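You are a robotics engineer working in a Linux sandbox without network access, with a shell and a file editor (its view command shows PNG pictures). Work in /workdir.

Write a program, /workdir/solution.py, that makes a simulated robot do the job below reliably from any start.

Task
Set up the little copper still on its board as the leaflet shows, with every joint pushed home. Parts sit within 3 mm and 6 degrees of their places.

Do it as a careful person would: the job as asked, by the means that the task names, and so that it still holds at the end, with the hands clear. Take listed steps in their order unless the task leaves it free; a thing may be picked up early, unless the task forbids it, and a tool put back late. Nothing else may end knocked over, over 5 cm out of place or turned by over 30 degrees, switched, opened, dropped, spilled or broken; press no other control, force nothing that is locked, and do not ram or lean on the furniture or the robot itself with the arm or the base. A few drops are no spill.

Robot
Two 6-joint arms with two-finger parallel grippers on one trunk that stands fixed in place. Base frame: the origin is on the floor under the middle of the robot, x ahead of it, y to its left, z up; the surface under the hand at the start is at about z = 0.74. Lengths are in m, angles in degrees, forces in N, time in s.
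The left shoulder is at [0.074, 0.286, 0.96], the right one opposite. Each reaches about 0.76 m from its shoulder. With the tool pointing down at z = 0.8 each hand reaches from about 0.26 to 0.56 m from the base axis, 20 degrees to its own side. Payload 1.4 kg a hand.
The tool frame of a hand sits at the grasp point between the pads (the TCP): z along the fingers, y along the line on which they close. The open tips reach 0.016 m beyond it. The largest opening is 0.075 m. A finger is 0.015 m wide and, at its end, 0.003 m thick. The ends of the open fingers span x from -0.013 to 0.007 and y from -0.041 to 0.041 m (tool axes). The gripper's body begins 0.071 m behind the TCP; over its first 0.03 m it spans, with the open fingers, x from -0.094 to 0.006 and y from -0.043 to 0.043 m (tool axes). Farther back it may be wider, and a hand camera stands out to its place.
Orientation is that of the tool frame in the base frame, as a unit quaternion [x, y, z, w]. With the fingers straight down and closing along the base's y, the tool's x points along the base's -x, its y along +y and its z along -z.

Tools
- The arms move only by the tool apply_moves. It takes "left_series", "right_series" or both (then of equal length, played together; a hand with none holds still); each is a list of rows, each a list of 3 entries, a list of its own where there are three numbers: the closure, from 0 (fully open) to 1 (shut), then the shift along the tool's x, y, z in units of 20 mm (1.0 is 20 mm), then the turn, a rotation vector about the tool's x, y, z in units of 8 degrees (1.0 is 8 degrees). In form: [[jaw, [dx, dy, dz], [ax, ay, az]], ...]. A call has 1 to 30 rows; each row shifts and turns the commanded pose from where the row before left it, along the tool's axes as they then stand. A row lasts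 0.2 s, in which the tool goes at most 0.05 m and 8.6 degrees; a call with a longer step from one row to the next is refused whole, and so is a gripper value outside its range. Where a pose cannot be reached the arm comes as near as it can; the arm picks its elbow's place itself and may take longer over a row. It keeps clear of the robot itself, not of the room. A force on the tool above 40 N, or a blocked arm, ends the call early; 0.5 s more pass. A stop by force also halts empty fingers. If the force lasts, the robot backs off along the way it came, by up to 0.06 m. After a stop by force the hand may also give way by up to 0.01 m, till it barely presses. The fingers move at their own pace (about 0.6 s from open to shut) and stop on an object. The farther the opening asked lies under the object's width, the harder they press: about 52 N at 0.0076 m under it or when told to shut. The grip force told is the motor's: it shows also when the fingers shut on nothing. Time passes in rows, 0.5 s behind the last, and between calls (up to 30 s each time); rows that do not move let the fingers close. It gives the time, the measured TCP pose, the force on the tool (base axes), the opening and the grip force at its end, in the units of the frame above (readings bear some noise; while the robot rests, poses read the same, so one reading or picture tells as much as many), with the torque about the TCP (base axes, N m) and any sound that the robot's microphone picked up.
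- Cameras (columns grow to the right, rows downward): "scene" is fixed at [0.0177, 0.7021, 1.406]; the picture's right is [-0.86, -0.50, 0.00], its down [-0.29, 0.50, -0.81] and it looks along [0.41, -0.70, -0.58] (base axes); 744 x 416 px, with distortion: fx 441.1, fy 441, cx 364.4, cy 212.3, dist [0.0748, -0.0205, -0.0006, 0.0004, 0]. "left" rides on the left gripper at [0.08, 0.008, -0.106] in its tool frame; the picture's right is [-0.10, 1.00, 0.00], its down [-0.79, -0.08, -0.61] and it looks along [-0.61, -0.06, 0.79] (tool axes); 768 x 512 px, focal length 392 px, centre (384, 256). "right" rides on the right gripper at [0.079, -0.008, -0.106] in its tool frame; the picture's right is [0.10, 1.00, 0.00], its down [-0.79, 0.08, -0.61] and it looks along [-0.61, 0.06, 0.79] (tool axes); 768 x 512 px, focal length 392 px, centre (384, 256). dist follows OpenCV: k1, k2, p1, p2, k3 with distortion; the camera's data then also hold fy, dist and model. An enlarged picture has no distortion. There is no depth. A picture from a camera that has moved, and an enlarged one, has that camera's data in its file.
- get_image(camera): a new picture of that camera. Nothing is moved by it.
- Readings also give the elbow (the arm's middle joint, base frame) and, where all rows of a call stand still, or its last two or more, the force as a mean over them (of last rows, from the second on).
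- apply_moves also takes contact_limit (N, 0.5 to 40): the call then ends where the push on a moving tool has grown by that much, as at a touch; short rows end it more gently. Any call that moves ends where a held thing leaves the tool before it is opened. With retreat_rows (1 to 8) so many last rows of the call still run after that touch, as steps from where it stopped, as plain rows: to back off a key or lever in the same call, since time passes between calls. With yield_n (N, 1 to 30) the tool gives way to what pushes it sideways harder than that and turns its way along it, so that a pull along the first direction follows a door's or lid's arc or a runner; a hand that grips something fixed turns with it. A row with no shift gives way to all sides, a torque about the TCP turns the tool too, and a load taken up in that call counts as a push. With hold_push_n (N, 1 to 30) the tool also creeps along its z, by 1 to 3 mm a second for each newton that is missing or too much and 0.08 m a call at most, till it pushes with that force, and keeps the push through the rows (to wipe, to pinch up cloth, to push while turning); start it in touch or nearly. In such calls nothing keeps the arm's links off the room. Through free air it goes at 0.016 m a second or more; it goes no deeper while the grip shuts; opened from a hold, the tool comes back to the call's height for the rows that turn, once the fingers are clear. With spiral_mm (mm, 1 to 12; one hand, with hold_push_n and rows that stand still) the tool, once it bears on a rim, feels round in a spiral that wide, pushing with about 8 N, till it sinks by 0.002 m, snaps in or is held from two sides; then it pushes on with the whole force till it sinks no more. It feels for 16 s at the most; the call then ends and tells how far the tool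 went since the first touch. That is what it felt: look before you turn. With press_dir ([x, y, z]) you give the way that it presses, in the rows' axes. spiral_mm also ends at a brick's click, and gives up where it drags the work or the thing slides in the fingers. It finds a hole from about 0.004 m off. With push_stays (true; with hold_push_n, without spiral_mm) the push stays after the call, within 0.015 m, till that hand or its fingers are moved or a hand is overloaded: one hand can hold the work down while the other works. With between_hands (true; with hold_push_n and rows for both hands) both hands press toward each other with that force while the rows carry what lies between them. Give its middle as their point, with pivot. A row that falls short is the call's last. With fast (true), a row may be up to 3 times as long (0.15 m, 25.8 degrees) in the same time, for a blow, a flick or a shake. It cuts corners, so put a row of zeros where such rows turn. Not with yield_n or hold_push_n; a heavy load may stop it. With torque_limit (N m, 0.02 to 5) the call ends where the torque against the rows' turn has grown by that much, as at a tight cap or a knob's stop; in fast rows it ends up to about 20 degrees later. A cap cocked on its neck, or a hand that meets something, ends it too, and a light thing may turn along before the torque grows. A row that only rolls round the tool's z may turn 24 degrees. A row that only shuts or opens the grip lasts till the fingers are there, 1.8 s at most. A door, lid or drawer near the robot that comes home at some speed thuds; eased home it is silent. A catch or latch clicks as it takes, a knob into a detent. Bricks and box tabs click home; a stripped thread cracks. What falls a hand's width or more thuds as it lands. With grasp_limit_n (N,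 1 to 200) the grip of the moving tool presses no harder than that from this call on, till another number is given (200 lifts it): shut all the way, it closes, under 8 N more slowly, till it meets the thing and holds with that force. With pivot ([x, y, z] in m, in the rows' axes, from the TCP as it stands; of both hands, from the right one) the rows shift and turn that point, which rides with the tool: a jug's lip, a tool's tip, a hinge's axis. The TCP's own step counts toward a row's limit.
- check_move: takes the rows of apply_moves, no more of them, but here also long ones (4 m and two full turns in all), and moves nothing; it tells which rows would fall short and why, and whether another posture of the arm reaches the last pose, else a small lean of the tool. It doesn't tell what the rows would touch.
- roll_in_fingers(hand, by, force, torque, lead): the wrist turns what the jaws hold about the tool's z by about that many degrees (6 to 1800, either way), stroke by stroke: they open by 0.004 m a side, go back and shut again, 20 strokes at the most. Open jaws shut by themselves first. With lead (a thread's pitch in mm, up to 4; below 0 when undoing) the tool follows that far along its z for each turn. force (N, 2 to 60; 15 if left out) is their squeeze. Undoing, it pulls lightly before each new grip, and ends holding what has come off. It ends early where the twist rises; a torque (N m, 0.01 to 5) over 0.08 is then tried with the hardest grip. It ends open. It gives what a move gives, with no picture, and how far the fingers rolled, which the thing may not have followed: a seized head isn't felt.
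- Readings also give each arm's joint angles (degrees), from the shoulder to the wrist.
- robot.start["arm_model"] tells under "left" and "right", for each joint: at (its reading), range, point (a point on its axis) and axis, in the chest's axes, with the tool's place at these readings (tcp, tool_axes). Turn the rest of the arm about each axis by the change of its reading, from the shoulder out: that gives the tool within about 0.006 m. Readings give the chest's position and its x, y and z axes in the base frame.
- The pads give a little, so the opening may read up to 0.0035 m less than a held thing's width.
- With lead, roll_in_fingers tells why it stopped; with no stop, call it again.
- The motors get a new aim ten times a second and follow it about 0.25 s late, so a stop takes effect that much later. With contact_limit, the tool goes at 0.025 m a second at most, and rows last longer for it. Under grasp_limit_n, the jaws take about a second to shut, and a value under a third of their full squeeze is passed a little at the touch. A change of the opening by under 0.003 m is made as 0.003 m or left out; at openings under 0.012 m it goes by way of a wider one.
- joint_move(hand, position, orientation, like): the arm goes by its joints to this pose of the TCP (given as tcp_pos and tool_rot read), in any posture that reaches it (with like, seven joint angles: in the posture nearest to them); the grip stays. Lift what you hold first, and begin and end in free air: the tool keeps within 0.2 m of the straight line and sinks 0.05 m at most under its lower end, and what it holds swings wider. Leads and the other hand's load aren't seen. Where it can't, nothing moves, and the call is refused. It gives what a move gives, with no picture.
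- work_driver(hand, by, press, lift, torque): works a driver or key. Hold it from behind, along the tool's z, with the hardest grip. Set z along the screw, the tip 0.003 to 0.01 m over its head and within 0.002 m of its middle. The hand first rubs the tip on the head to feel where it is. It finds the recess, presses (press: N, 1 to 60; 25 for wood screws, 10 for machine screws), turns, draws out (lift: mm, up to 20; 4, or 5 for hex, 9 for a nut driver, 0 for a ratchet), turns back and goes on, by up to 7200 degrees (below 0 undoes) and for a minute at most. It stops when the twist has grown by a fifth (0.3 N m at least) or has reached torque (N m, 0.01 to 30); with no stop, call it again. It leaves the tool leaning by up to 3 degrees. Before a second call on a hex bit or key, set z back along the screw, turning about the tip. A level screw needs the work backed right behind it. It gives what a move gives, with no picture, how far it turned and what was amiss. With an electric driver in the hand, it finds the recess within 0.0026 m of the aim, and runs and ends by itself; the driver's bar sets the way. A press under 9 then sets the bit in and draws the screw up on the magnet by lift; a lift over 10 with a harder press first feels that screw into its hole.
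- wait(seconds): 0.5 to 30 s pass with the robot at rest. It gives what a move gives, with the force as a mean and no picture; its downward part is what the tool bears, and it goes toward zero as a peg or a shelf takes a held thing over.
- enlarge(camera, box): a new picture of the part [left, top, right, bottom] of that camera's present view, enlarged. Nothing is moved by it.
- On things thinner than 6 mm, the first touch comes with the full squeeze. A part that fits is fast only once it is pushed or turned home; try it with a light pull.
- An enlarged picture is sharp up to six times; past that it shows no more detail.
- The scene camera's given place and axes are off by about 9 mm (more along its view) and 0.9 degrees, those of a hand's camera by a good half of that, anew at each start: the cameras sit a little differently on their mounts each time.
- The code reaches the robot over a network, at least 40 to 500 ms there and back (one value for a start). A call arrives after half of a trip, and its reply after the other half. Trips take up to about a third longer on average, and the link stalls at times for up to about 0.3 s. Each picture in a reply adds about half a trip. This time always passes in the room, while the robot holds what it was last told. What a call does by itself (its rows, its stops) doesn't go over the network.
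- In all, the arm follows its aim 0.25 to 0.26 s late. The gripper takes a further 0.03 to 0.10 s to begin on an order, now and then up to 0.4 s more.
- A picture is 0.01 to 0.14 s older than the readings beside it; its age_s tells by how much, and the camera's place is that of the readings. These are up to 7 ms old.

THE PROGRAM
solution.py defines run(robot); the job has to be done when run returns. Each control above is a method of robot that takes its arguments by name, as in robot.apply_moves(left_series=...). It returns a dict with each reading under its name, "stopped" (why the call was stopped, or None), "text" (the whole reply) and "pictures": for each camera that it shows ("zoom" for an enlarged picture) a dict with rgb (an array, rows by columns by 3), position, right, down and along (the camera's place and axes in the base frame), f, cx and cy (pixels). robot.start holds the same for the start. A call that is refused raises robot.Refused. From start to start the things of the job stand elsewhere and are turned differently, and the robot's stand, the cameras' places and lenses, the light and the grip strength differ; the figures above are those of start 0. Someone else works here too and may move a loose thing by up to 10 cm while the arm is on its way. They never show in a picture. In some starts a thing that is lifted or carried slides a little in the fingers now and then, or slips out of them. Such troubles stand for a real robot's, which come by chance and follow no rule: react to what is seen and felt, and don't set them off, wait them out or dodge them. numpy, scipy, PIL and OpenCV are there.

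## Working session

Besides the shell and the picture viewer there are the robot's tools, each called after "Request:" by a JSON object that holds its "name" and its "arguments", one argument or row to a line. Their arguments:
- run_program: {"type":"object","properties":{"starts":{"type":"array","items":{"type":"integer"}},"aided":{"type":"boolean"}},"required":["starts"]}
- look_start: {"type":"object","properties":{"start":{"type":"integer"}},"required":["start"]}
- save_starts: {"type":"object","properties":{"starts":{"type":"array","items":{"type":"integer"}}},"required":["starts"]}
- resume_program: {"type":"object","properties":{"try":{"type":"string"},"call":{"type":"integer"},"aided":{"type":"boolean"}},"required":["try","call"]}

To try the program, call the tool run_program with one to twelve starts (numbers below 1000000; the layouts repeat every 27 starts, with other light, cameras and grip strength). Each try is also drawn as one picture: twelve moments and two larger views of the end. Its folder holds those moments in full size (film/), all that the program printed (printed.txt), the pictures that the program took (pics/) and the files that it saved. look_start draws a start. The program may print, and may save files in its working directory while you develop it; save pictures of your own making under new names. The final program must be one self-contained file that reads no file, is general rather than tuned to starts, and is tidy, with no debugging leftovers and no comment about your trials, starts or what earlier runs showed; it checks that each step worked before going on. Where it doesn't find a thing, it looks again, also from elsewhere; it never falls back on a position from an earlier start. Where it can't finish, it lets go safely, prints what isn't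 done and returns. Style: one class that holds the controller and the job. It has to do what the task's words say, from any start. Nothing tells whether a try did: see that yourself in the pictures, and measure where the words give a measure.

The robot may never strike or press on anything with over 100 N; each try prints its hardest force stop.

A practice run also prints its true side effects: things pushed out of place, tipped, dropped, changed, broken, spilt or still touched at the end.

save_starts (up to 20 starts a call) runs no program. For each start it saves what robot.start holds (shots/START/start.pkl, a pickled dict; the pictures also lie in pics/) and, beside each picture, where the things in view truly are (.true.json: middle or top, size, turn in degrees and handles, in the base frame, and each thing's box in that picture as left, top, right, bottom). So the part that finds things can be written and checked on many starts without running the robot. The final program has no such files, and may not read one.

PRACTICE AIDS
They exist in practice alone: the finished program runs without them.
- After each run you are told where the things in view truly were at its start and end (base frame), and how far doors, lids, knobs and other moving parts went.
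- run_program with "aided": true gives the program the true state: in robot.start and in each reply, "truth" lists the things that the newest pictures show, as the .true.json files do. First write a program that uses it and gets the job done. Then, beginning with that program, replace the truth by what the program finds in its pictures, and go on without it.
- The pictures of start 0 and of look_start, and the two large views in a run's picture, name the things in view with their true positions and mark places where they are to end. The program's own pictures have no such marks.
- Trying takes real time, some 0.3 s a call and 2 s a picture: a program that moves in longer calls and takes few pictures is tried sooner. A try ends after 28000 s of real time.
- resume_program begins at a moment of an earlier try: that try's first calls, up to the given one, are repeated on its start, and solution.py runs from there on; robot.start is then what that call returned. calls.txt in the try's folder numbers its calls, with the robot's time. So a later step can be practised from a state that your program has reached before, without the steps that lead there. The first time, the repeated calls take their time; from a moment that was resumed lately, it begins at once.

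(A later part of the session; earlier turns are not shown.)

View /workdir/pics/leaf.png

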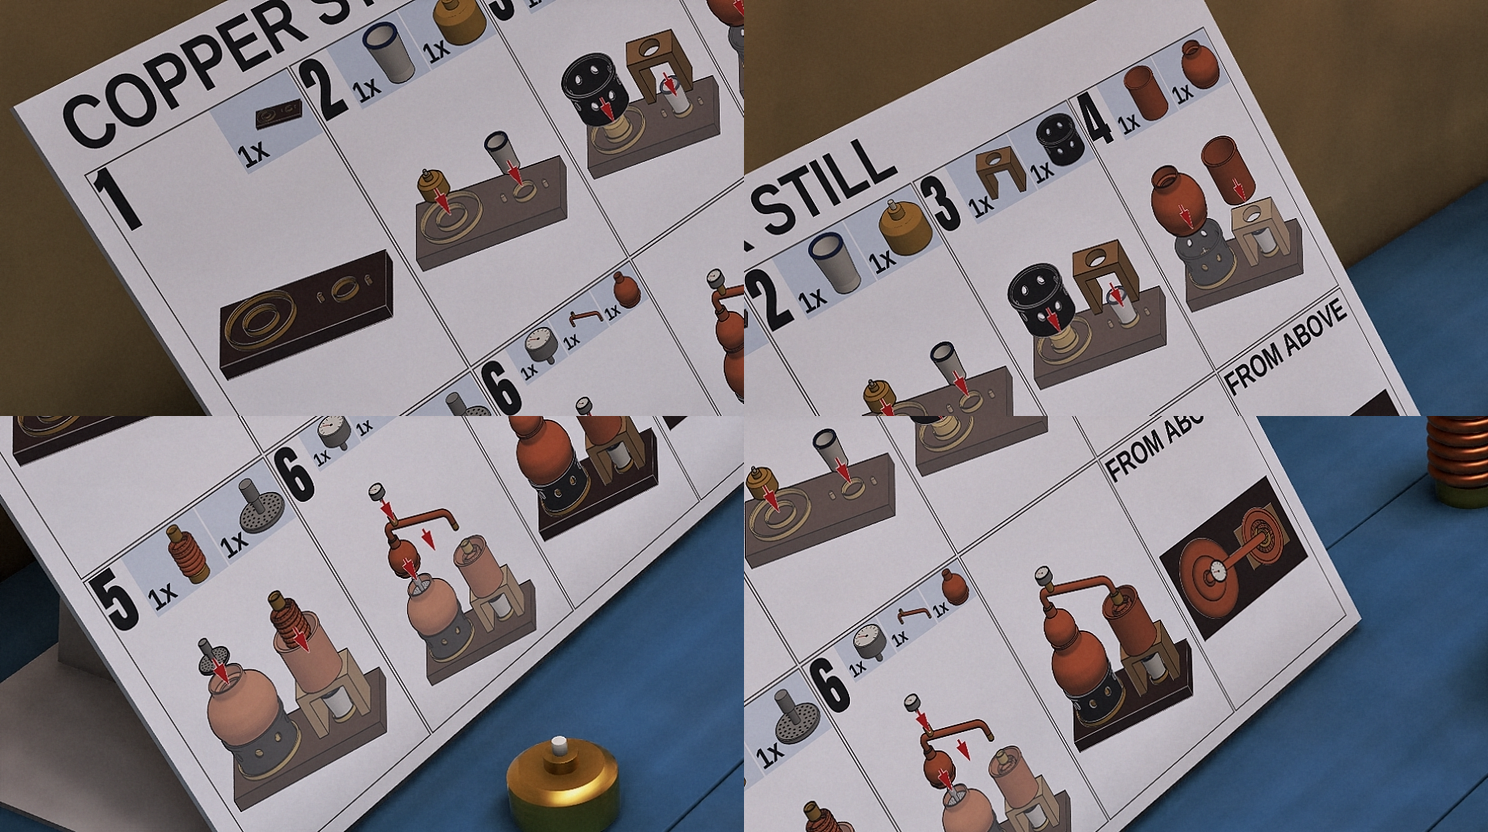

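View /workdir/runs/004_start0/pics/006_left.png

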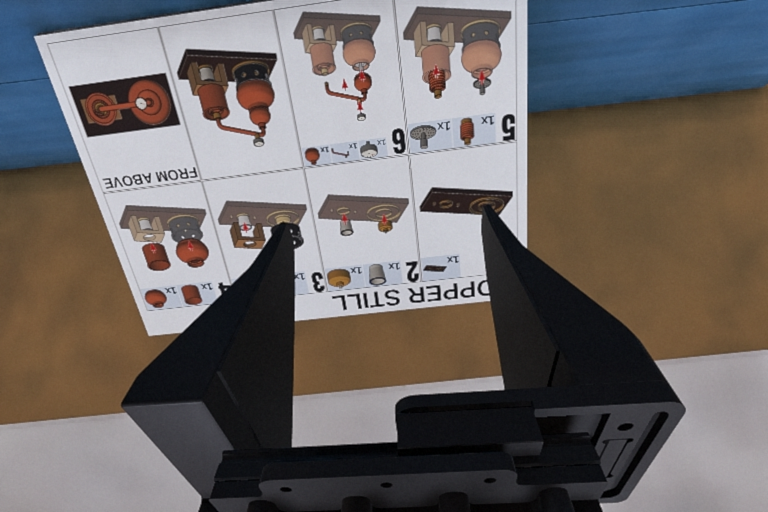

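View /workdir/runs/004_start0/pics/010_scene.png

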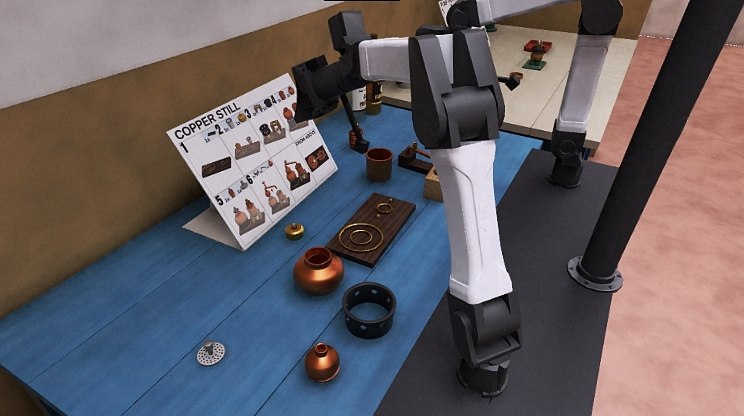

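```bash
cd /workdir; mkdir -p dev; cat > dev/truth.py <<'EOF'
import json
def truth(s):
    d={}
    for c in ['scene','left','right']:
        for t in json.load(open(f'/workdir/shots/{s}/pics/000_{c}.true.json'))['things']:
            d[t['name']]=t
    return d
EOF
python3 - <<'EOF'
import sys,json,pickle; sys.path.insert(0,'dev')
from truth import truth
import numpy as np
names={}
for s in range(20):
    for n,t in truth(s).items(): names.setdefault(n,[]).append((s,t))
for n,l in names.items():
    c=np.array([t['centre'] for s,t in l]); 
    print(n,len(l),set(tuple(t['size']) for s,t in l),c.min(0),c.max(0),set(t['tilt'] for s,t in l), set(k for s,t in l for k in t))
for s in range(20):
    cam=json.load(open(f'shots/{s}/pics/000_scene.json'))
    d=pickle.load(open(f'shots/{s}/start.pkl','rb'))
    t=truth(s)
    print(s,cam['position'],cam['f'],d['pictures']['scene']['rgb'].shape,d['pictures']['left']['rgb'].shape,d['pictures']['left']['f'],d['pictures']['right']['f'],d['chest position'],'board',t['still board']['centre'],t['still board']['yaw'], d['left_tcp_pos'],d['right_tcp_pos'])
EOF
python3 - <<'EOF'
from PIL import Image
for k in range(2):
    W=Image.new('RGB',(744*2,416*5))
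    for i in range(10):
        im=Image.open(f'/workdir/shots/{k*10+i}/pics/000_scene.png').resize((744,416))
        W.paste(im,((i%2)*744,(i//2)*416))
    W.save(f'/workdir/pics/scenes{k}.png')
EOF
```

```text
still board 20 {(0.256, 0.124, 0.028)} [ 0.336 -0.17   0.754] [0.518 0.16  0.754] {0} {'name', 'size', 'centre', 'foot_top_z', 'yaw', 'box', 'tilt'}
spirit burner 20 {(0.044, 0.044, 0.035)} [ 0.192 -0.02   0.758] [0.74  0.493 0.758] {0} {'name', 'size', 'centre', 'foot_top_z', 'yaw', 'box', 'tilt'}
iron furnace 20 {(0.102, 0.102, 0.052)} [ 0.251 -0.265  0.766] [0.499 0.382 0.766] {0} {'name', 'size', 'centre', 'foot_top_z', 'yaw', 'box', 'tilt'}
copper boiler 20 {(0.11, 0.11, 0.076)} [0.289 0.101 0.778] [0.621 0.506 0.778] {0} {'name', 'size', 'centre', 'foot_top_z', 'yaw', 'box', 'tilt'}
herb sieve 20 {(0.048, 0.048, 0.032)} [0.201 0.134 0.756] [0.61  0.527 0.756] {0} {'name', 'size', 'centre', 'foot_top_z', 'yaw', 'box', 'tilt'}
copper dome 20 {(0.062, 0.062, 0.061)} [ 0.211 -0.116  0.77 ] [0.586 0.586 0.77 ] {0} {'name', 'size', 'centre', 'foot_top_z', 'yaw', 'box', 'tilt'}
tasting cup 20 {(0.04, 0.04, 0.042)} [ 0.313 -0.572  0.761] [ 0.65  -0.2    0.761] {0} {'name', 'size', 'centre', 'foot_top_z', 'yaw', 'box', 'tilt'}
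tub stand 20 {(0.092, 0.058, 0.064)} [ 0.22  -0.609  0.772] [0.684 0.15  0.772] {0} {'name', 'size', 'centre', 'foot_top_z', 'yaw', 'box', 'tilt'}
cooling tub 20 {(0.078, 0.078, 0.077)} [ 0.404 -0.573  0.778] [0.69  0.09  0.778] {0} {'name', 'size', 'centre', 'foot_top_z', 'yaw', 'box', 'tilt'}
copper worm 20 {(0.045, 0.043, 0.082)} [ 0.188 -0.621  0.781] [ 0.682 -0.175  0.781] {0} {'name', 'size', 'centre', 'foot_top_z', 'yaw', 'box', 'tilt'}
swan neck 20 {(0.145, 0.014, 0.073)} [ 0.291 -0.493  0.782] [ 0.636 -0.182  0.782] {0} {'name', 'size', 'centre', 'foot_top_z', 'yaw', 'box', 'tilt'}
thermometer 20 {(0.03, 0.03, 0.024)} [ 0.172 -0.583  0.752] [ 0.741 -0.02   0.752] {0} {'name', 'size', 'centre', 'foot_top_z', 'yaw', 'box', 'tilt'}
pipe holder 20 {(0.168, 0.044, 0.039)} [ 0.292 -0.493  0.759] [ 0.637 -0.182  0.759] {0} {'name', 'size', 'centre', 'foot_top_z', 'yaw', 'box', 'tilt'}
thermometer holder 20 {(0.036, 0.036, 0.018)} [ 0.28  -0.575  0.749] [ 0.43  -0.275  0.749] {0} {'name', 'size', 'centre', 'foot_top_z', 'yaw', 'box', 'tilt'}
leaflet 4 {(0.42, 0.193, 0.265)} [ 0.715 -0.209  0.873] [0.747 0.052 0.873] {0} {'name', 'size', 'centre', 'foot_top_z', 'yaw', 'box', 'tilt'}
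white cachaca bottle 1 {(0.072, 0.072, 0.275)} [ 0.745 -0.52   0.877] [ 0.745 -0.52   0.877] {0} {'name', 'size', 'centre', 'foot_top_z', 'yaw', 'tilt'}
0 [0.0177, 0.7021, 1.406] 441.1 (416, 744, 3) (512, 768, 3) 391.5 391.5 [-0.0, 0.0001, 0.96] board [0.425, -0.042, 0.754] -87.0 [0.2693, 0.0469, 0.9597] [0.3038, -0.2518, 0.9596]
1 [0.1294, 0.6406, 1.976] 557.1 (416, 744, 3) (512, 768, 3) 391.5 391.5 [-0.0, 0.0, 0.9599] board [0.342, -0.17, 0.754] -160.0 [0.3052, 0.3802, 0.9576] [0.3517, -0.3617, 0.9604]
2 [-0.2861, 1.1515, 2.1159] 557.1 (416, 744, 3) (512, 768, 3) 391.5 391.5 [-0.0002, -0.0, 0.9602] board [0.429, -0.044, 0.754] 26.0 [0.3134, 0.3522, 0.9563] [0.3463, -0.3729, 0.9605]
3 [0.0585, -1.447, 1.8485] 557.1 (416, 744, 3) (512, 768, 3) 391.5 391.5 [-0.0, 0.0, 0.9601] board [0.456, -0.073, 0.754] -95.0 [0.2682, 0.0561, 0.9596] [0.3323, -0.2137, 0.9597]
4 [0.1403, 1.0737, 1.6154] 557.1 (416, 744, 3) (512, 768, 3) 391.5 391.5 [0.0, 0.0001, 0.96] board [0.417, -0.097, 0.754] 95.0 [0.269, 0.0514, 0.9603] [0.365, -0.2764, 0.9603]
5 [0.005, 0.2516, 1.8698] 483.3 (416, 744, 3) (512, 768, 3) 391.5 391.5 [-0.0001, 0.0002, 0.9601] board [0.43, -0.038, 0.754] -75.0 [0.2973, 0.3983, 0.9828] [0.3288, -0.2784, 0.9604]
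6 [-0.1885, -0.5507, 1.8929] 557.1 (416, 744, 3) (512, 768, 3) 391.5 391.5 [0.0001, 0.0, 0.96] board [0.397, 0.16, 0.754] -172.0 [0.253, 0.4738, 1.0189] [0.3131, -0.1158, 0.9605]
7 [-0.3339, -1.4018, 1.8347] 557.1 (416, 744, 3) (512, 768, 3) 391.5 391.5 [-0.0001, 0.0001, 0.9601] board [0.344, -0.04, 0.754] -95.0 [0.274, 0.0007, 0.9593] [0.2585, -0.2979, 0.9809]
8 [-0.2138, 0.6953, 1.9946] 552.5 (416, 744, 3) (512, 768, 3) 391.5 391.5 [0.0, -0.0002, 0.96] board [0.336, 0.055, 0.754] 167.0 [0.271, 0.0303, 0.9607] [0.3989, -0.3003, 0.9584]
9 [-0.4121, 0.8244, 1.6356] 557.1 (416, 744, 3) (512, 768, 3) 391.5 391.5 [0.0002, 0.0, 0.9599] board [0.471, 0.024, 0.754] 93.0 [0.2689, 0.0467, 0.9607] [0.3242, -0.2238, 0.9606]
10 [-0.0941, -1.2473, 1.6345] 557.1 (416, 744, 3) (512, 768, 3) 391.5 391.5 [-0.0, -0.0, 0.9601] board [0.337, -0.113, 0.754] 72.0 [0.2717, 0.0234, 0.961] [0.2774, -0.282, 1.012]
11 [0.139, -0.8699, 1.5042] 557.1 (416, 744, 3) (512, 768, 3) 391.5 391.5 [0.0001, 0.0001, 0.9598] board [0.361, -0.036, 0.754] 83.0 [0.2738, -0.0101, 0.9604] [0.3394, -0.3023, 0.9604]
12 [0.2201, 0.2709, 1.8622] 547.6 (416, 744, 3) (512, 768, 3) 391.5 391.5 [0.0, 0.0, 0.96] board [0.518, -0.049, 0.754] 1.0 [0.2904, 0.4238, 0.9606] [0.3222, -0.2282, 1.0213]
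13 [-0.1272, 0.6655, 2.0433] 557.1 (416, 744, 3) (512, 768, 3) 391.5 391.5 [0.0, 0.0, 0.9599] board [0.411, 0.003, 0.754] -152.0 [0.3254, 0.08, 0.9607] [0.2389, -0.4859, 0.9842]
14 [-0.1883, 0.8207, 1.8256] 557.1 (416, 744, 3) (512, 768, 3) 391.5 391.5 [0.0002, 0.0, 0.96] board [0.38, -0.13, 0.754] -89.0 [0.3147, 0.3513, 0.9572] [0.3987, -0.2999, 0.9575]
15 [-0.0374, 1.1437, 1.5906] 557.1 (416, 744, 3) (512, 768, 3) 391.5 391.5 [-0.0002, 0.0001, 0.96] board [0.475, 0.03, 0.754] -90.0 [0.2812, 0.4366, 0.9584] [0.2845, -0.1742, 0.9971]
16 [0.3761, 0.6907, 1.6235] 410.6 (416, 744, 3) (512, 768, 3) 391.5 391.5 [-0.0, -0.0001, 0.96] board [0.475, -0.034, 0.754] -8.0 [0.2782, 0.4388, 0.9589] [0.3231, -0.2272, 0.9605]
17 [0.103, 0.0639, 1.885] 557.1 (416, 744, 3) (512, 768, 3) 391.5 391.5 [0.0, 0.0, 0.9601] board [0.471, -0.004, 0.754] 79.0 [0.3208, 0.0883, 0.9609] [0.2762, -0.5754, 0.9617]
18 [-0.1463, -0.6223, 2.0007] 557.1 (416, 744, 3) (512, 768, 3) 391.5 391.5 [0.0, -0.0, 0.96] board [0.427, -0.093, 0.754] -92.0 [0.2905, 0.4188, 1.0117] [0.3714, -0.2827, 0.9598]
19 [-0.668, -1.4306, 2.1726] 557.1 (416, 744, 3) (512, 768, 3) 391.5 391.5 [-0.0001, 0.0001, 0.9601] board [0.398, -0.066, 0.754] 43.0 [0.2704, 0.0419, 0.9604] [0.2832, -0.2751, 0.9874]
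```

View /workdir/pics/scenes0.png

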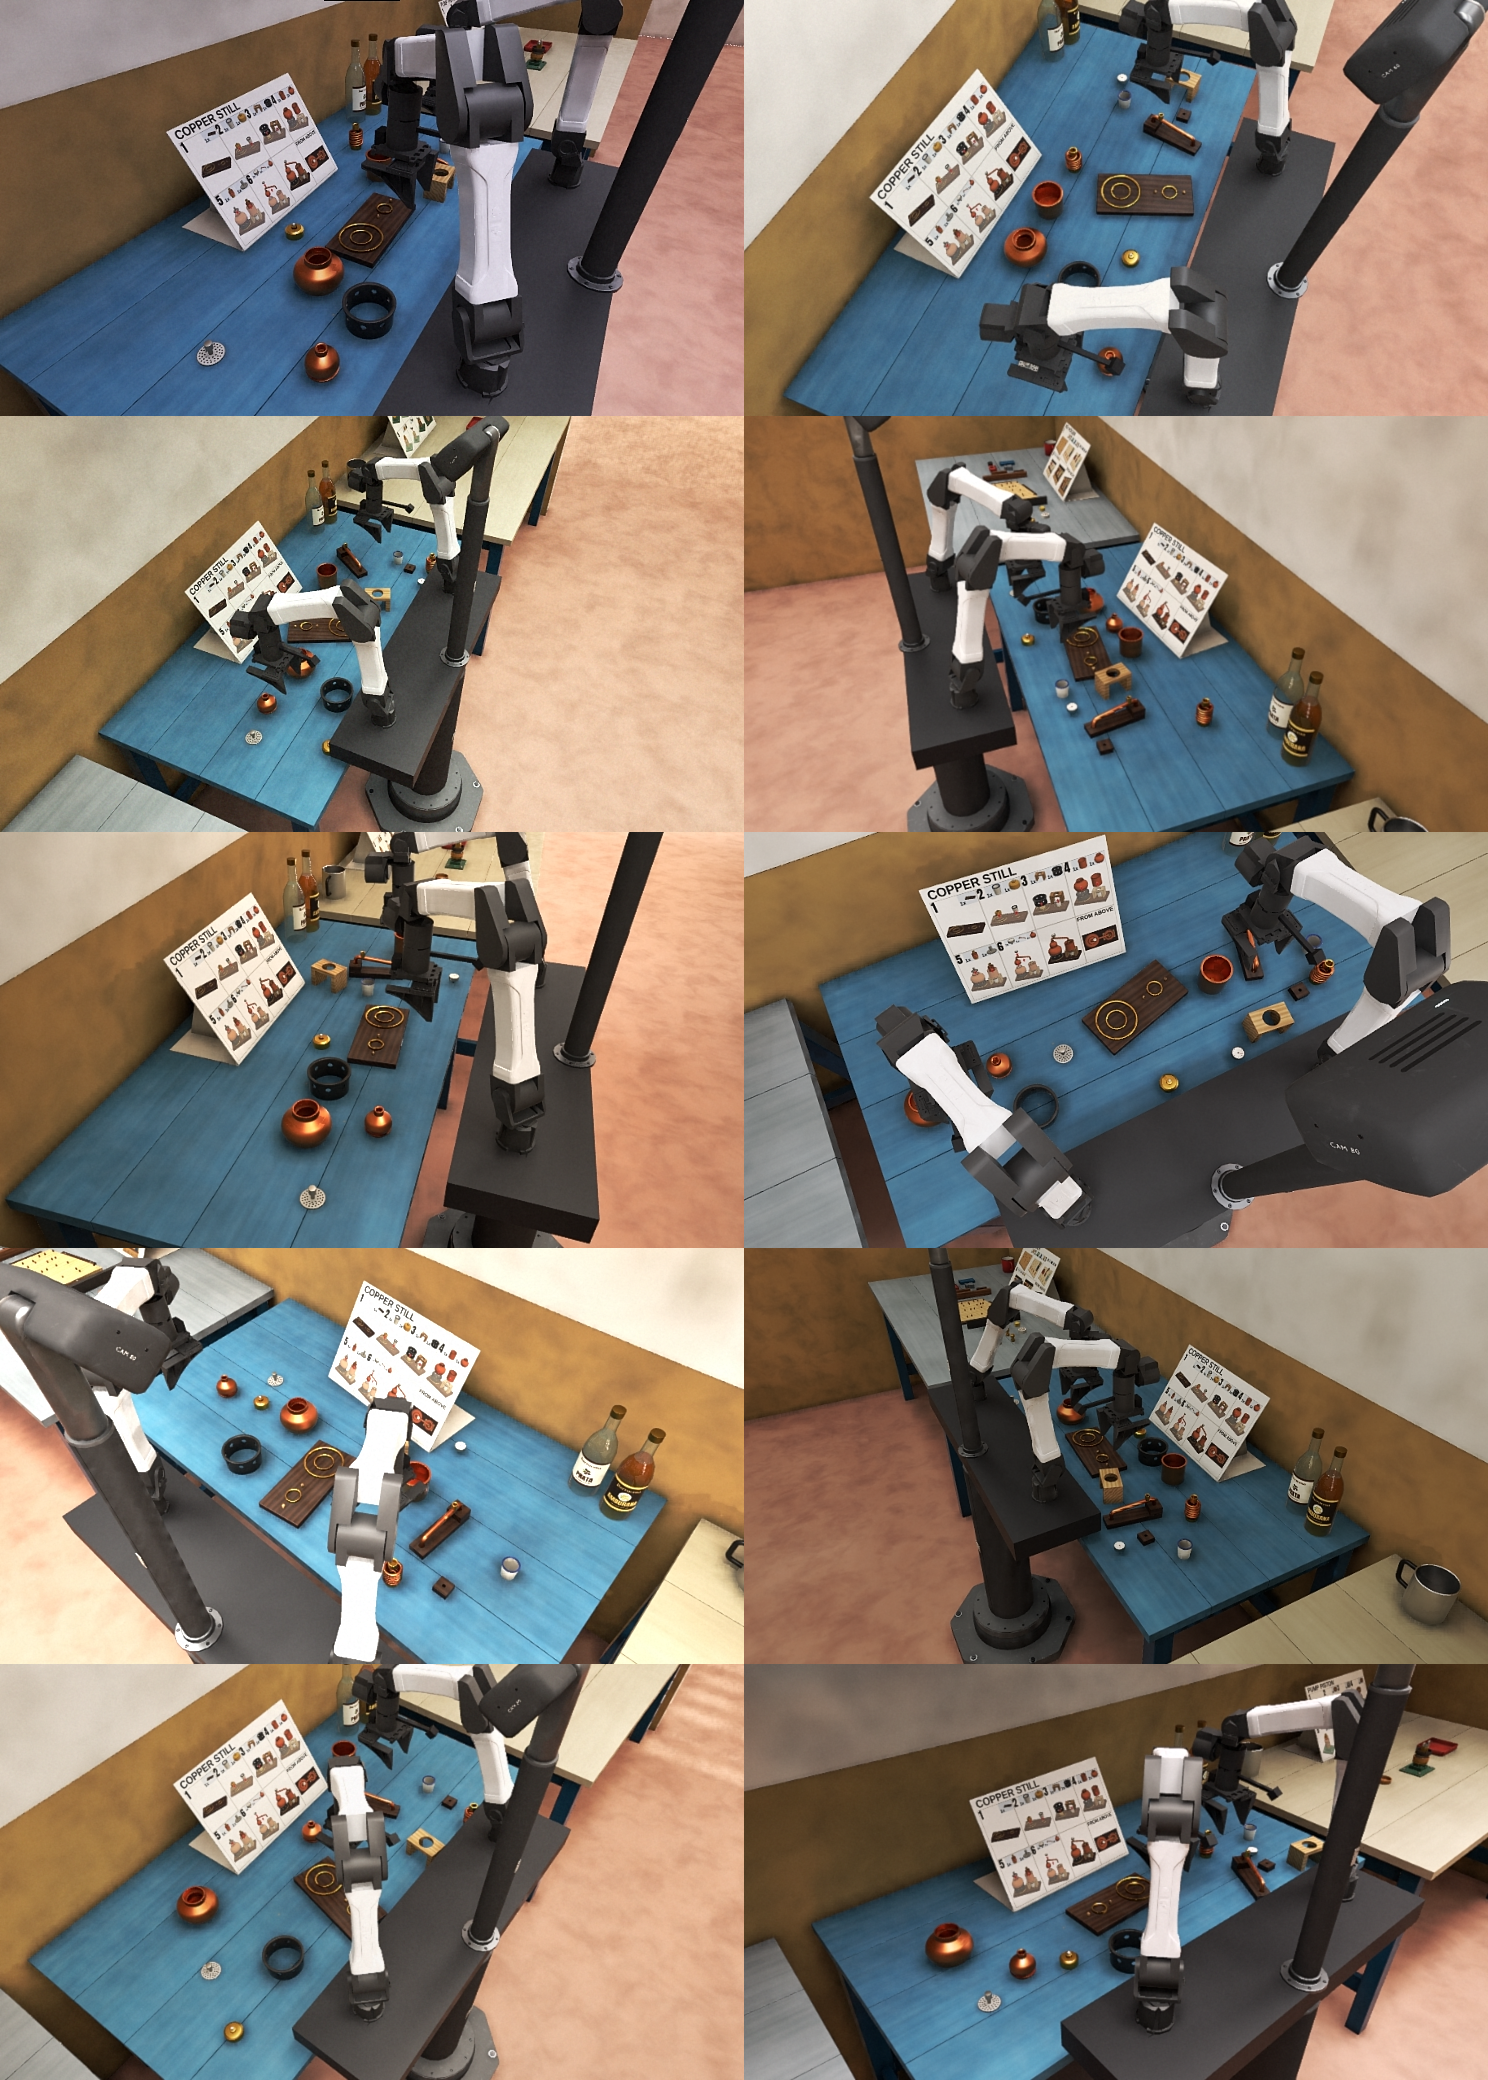

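```bash
cd /workdir; python3 -c "import matplotlib; print(matplotlib.__version__)"; pip list 2>/dev/null | head -50; which gcc g++ cc; cat > dev/plot_layouts.py <<'EOF'
import sys; sys.path.insert(0,'/workdir/dev')
from truth import truth
import numpy as np, cv2
S=300
W=np.full((4*260,5*400,3),255,np.uint8)
short={'still board':'B','spirit burner':'bu','iron furnace':'fu','copper boiler':'bo','herb sieve':'si','copper dome':'do','tasting cup':'cu','tub stand':'st','cooling tub':'tu','copper worm':'wo','swan neck':'sw','thermometer':'th','pipe holder':'','thermometer holder':'h','leaflet':'L'}
for s in range(20):
    ox,oy=(s%5)*400+200,(s//5)*260+255
    P=lambda x,y:(int(ox-y*S),int(oy-x*S))
    cv2.putText(W,str(s),(ox-195,oy-230),0,0.7,(0,0,0),2)
    cv2.rectangle(W,(ox-200,oy-255),(ox+199,oy+4),(0,0,0),1)
    for sy in (.3,-.3):
        cv2.circle(W,P(.06,sy),4,(0,0,0),-1)
        cv2.circle(W,P(.06,sy),int(.55*S),(200,200,200),1)
    for n,t in truth(s).items():
        if n not in short: continue
        c=t['centre'];a=np.radians(t['yaw']);u=np.array([np.cos(a),np.sin(a)]);v=np.array([-u[1],u[0]])
        if n in('still board','tub stand','swan neck','pipe holder','thermometer holder','leaflet'):
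            pts=[np.array(c[:2])+i*u*t['size'][0]/2+j*v*t['size'][1]/2 for i,j in((1,1),(1,-1),(-1,-1),(-1,1))]
            cv2.polylines(W,[np.array([P(*p) for p in pts])],True,(100,50,0),1)
            if n=='still board':
                cv2.circle(W,P(*(np.array(c[:2])-u*.06)),15,(0,150,200),1)
            if n=='swan neck':
                cv2.circle(W,P(*(np.array(c[:2])-u*.065)),3,(0,0,200),-1)
        else: cv2.circle(W,P(*c[:2]),int(t['size'][0]/2*S),(0,80,200),1)
        p=P(*c[:2]); cv2.putText(W,short[n],(p[0]-7,p[1]+4),0,0.4,(0,0,0),1)
cv2.imwrite('/workdir/pics/layouts.png',W)
EOF
python3 dev/plot_layouts.py
```

```text
Traceback (most recent call last):
  File "<string>", line 1, in <module>
    import matplotlib; print(matplotlib.__version__)
    ^^^^^^^^^^^^^^^^^
ModuleNotFoundError: No module named 'matplotlib'
which: no gcc in (/usr/local/sbin:/usr/local/bin:/usr/sbin:/usr/bin:/sbin:/bin)
which: no g++ in (/usr/local/sbin:/usr/local/bin:/usr/sbin:/usr/bin:/sbin:/bin)
which: no cc in (/usr/local/sbin:/usr/local/bin:/usr/sbin:/usr/bin:/sbin:/bin)
```

View /workdir/pics/layouts.png

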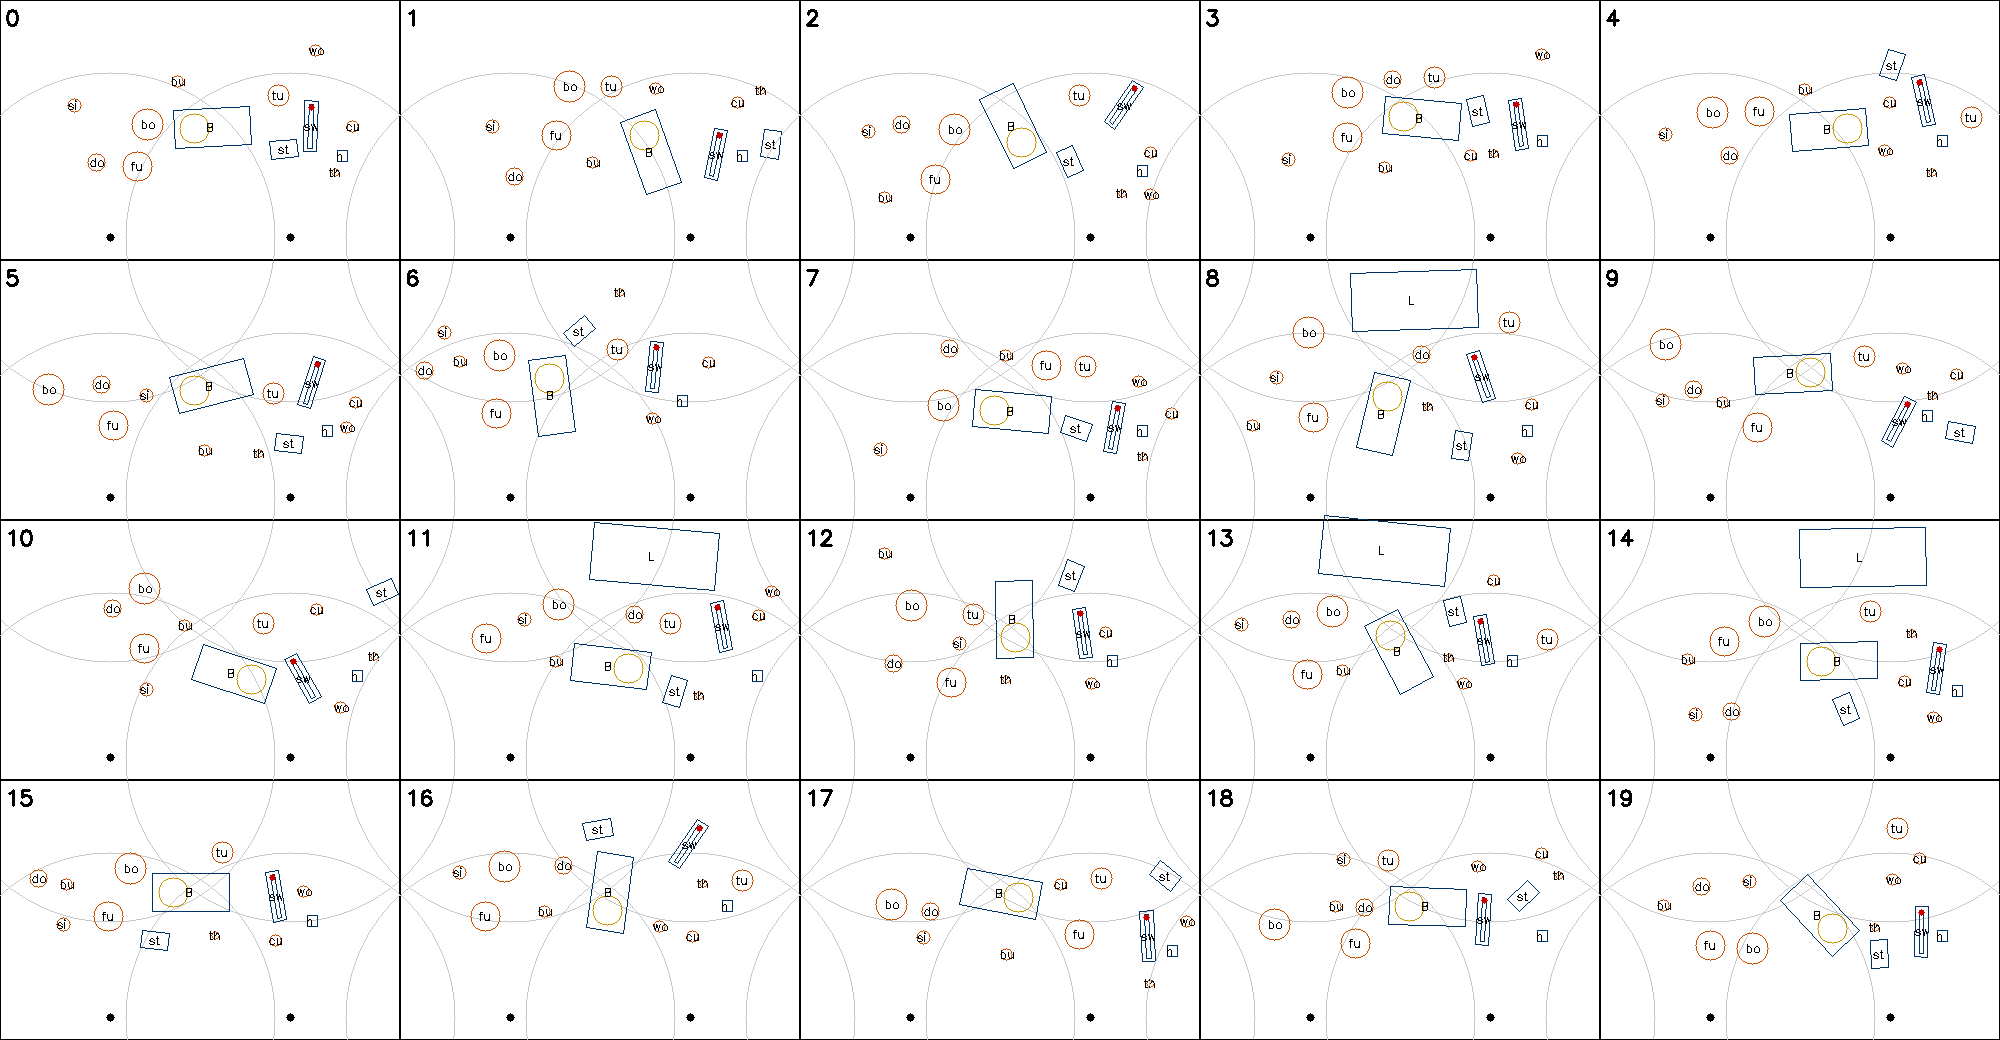

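```bash
cd /workdir; cat > solution.py <<'EOF'
import numpy as np, json
from scipy.spatial.transform import Rotation as Rot
def run(robot):
    print(robot.start["truth"])
    R = Rot.from_quat([0,1,0,0])
    for h,s in (("left",1),("right",-1)):
        Rz=Rot.from_euler('z',s*70,degrees=True)*Rot.from_euler('y',-20,degrees=True)*R
        r = robot.joint_move(hand=h, position=[0.16,s*0.6,1.1], orientation=list(Rz.as_quat()))
        print(r["text"])
    r = robot.get_image(camera="scene")
    print(r["truth"])
    tr=r["truth"]
    things = tr if isinstance(tr,list) else tr["things"]
    c=r["pictures"]["scene"]
    for t in things:
        d=np.array(t["centre"])-c["position"]
        u=c["cx"]+c["f"]*(d@c["right"])/(d@c["along"]); v=c["cy"]+c["f"]*(d@c["down"])/(d@c["along"])
        h=max(34,c["f"]*max(t["size"])*0.55/(d@c["along"]))
        if t["name"]=="leaflet" or "bottle" in t["name"]: continue
        try:
            z=robot.enlarge(camera="scene",box=[int(max(0,u-h)),int(max(0,v-h)),int(min(744,u+h)),int(min(416,v+h))])
            print(t["name"],z["text"])
        except robot.Refused as e: print(t["name"],e)
EOF
```

```text
(no output)
```

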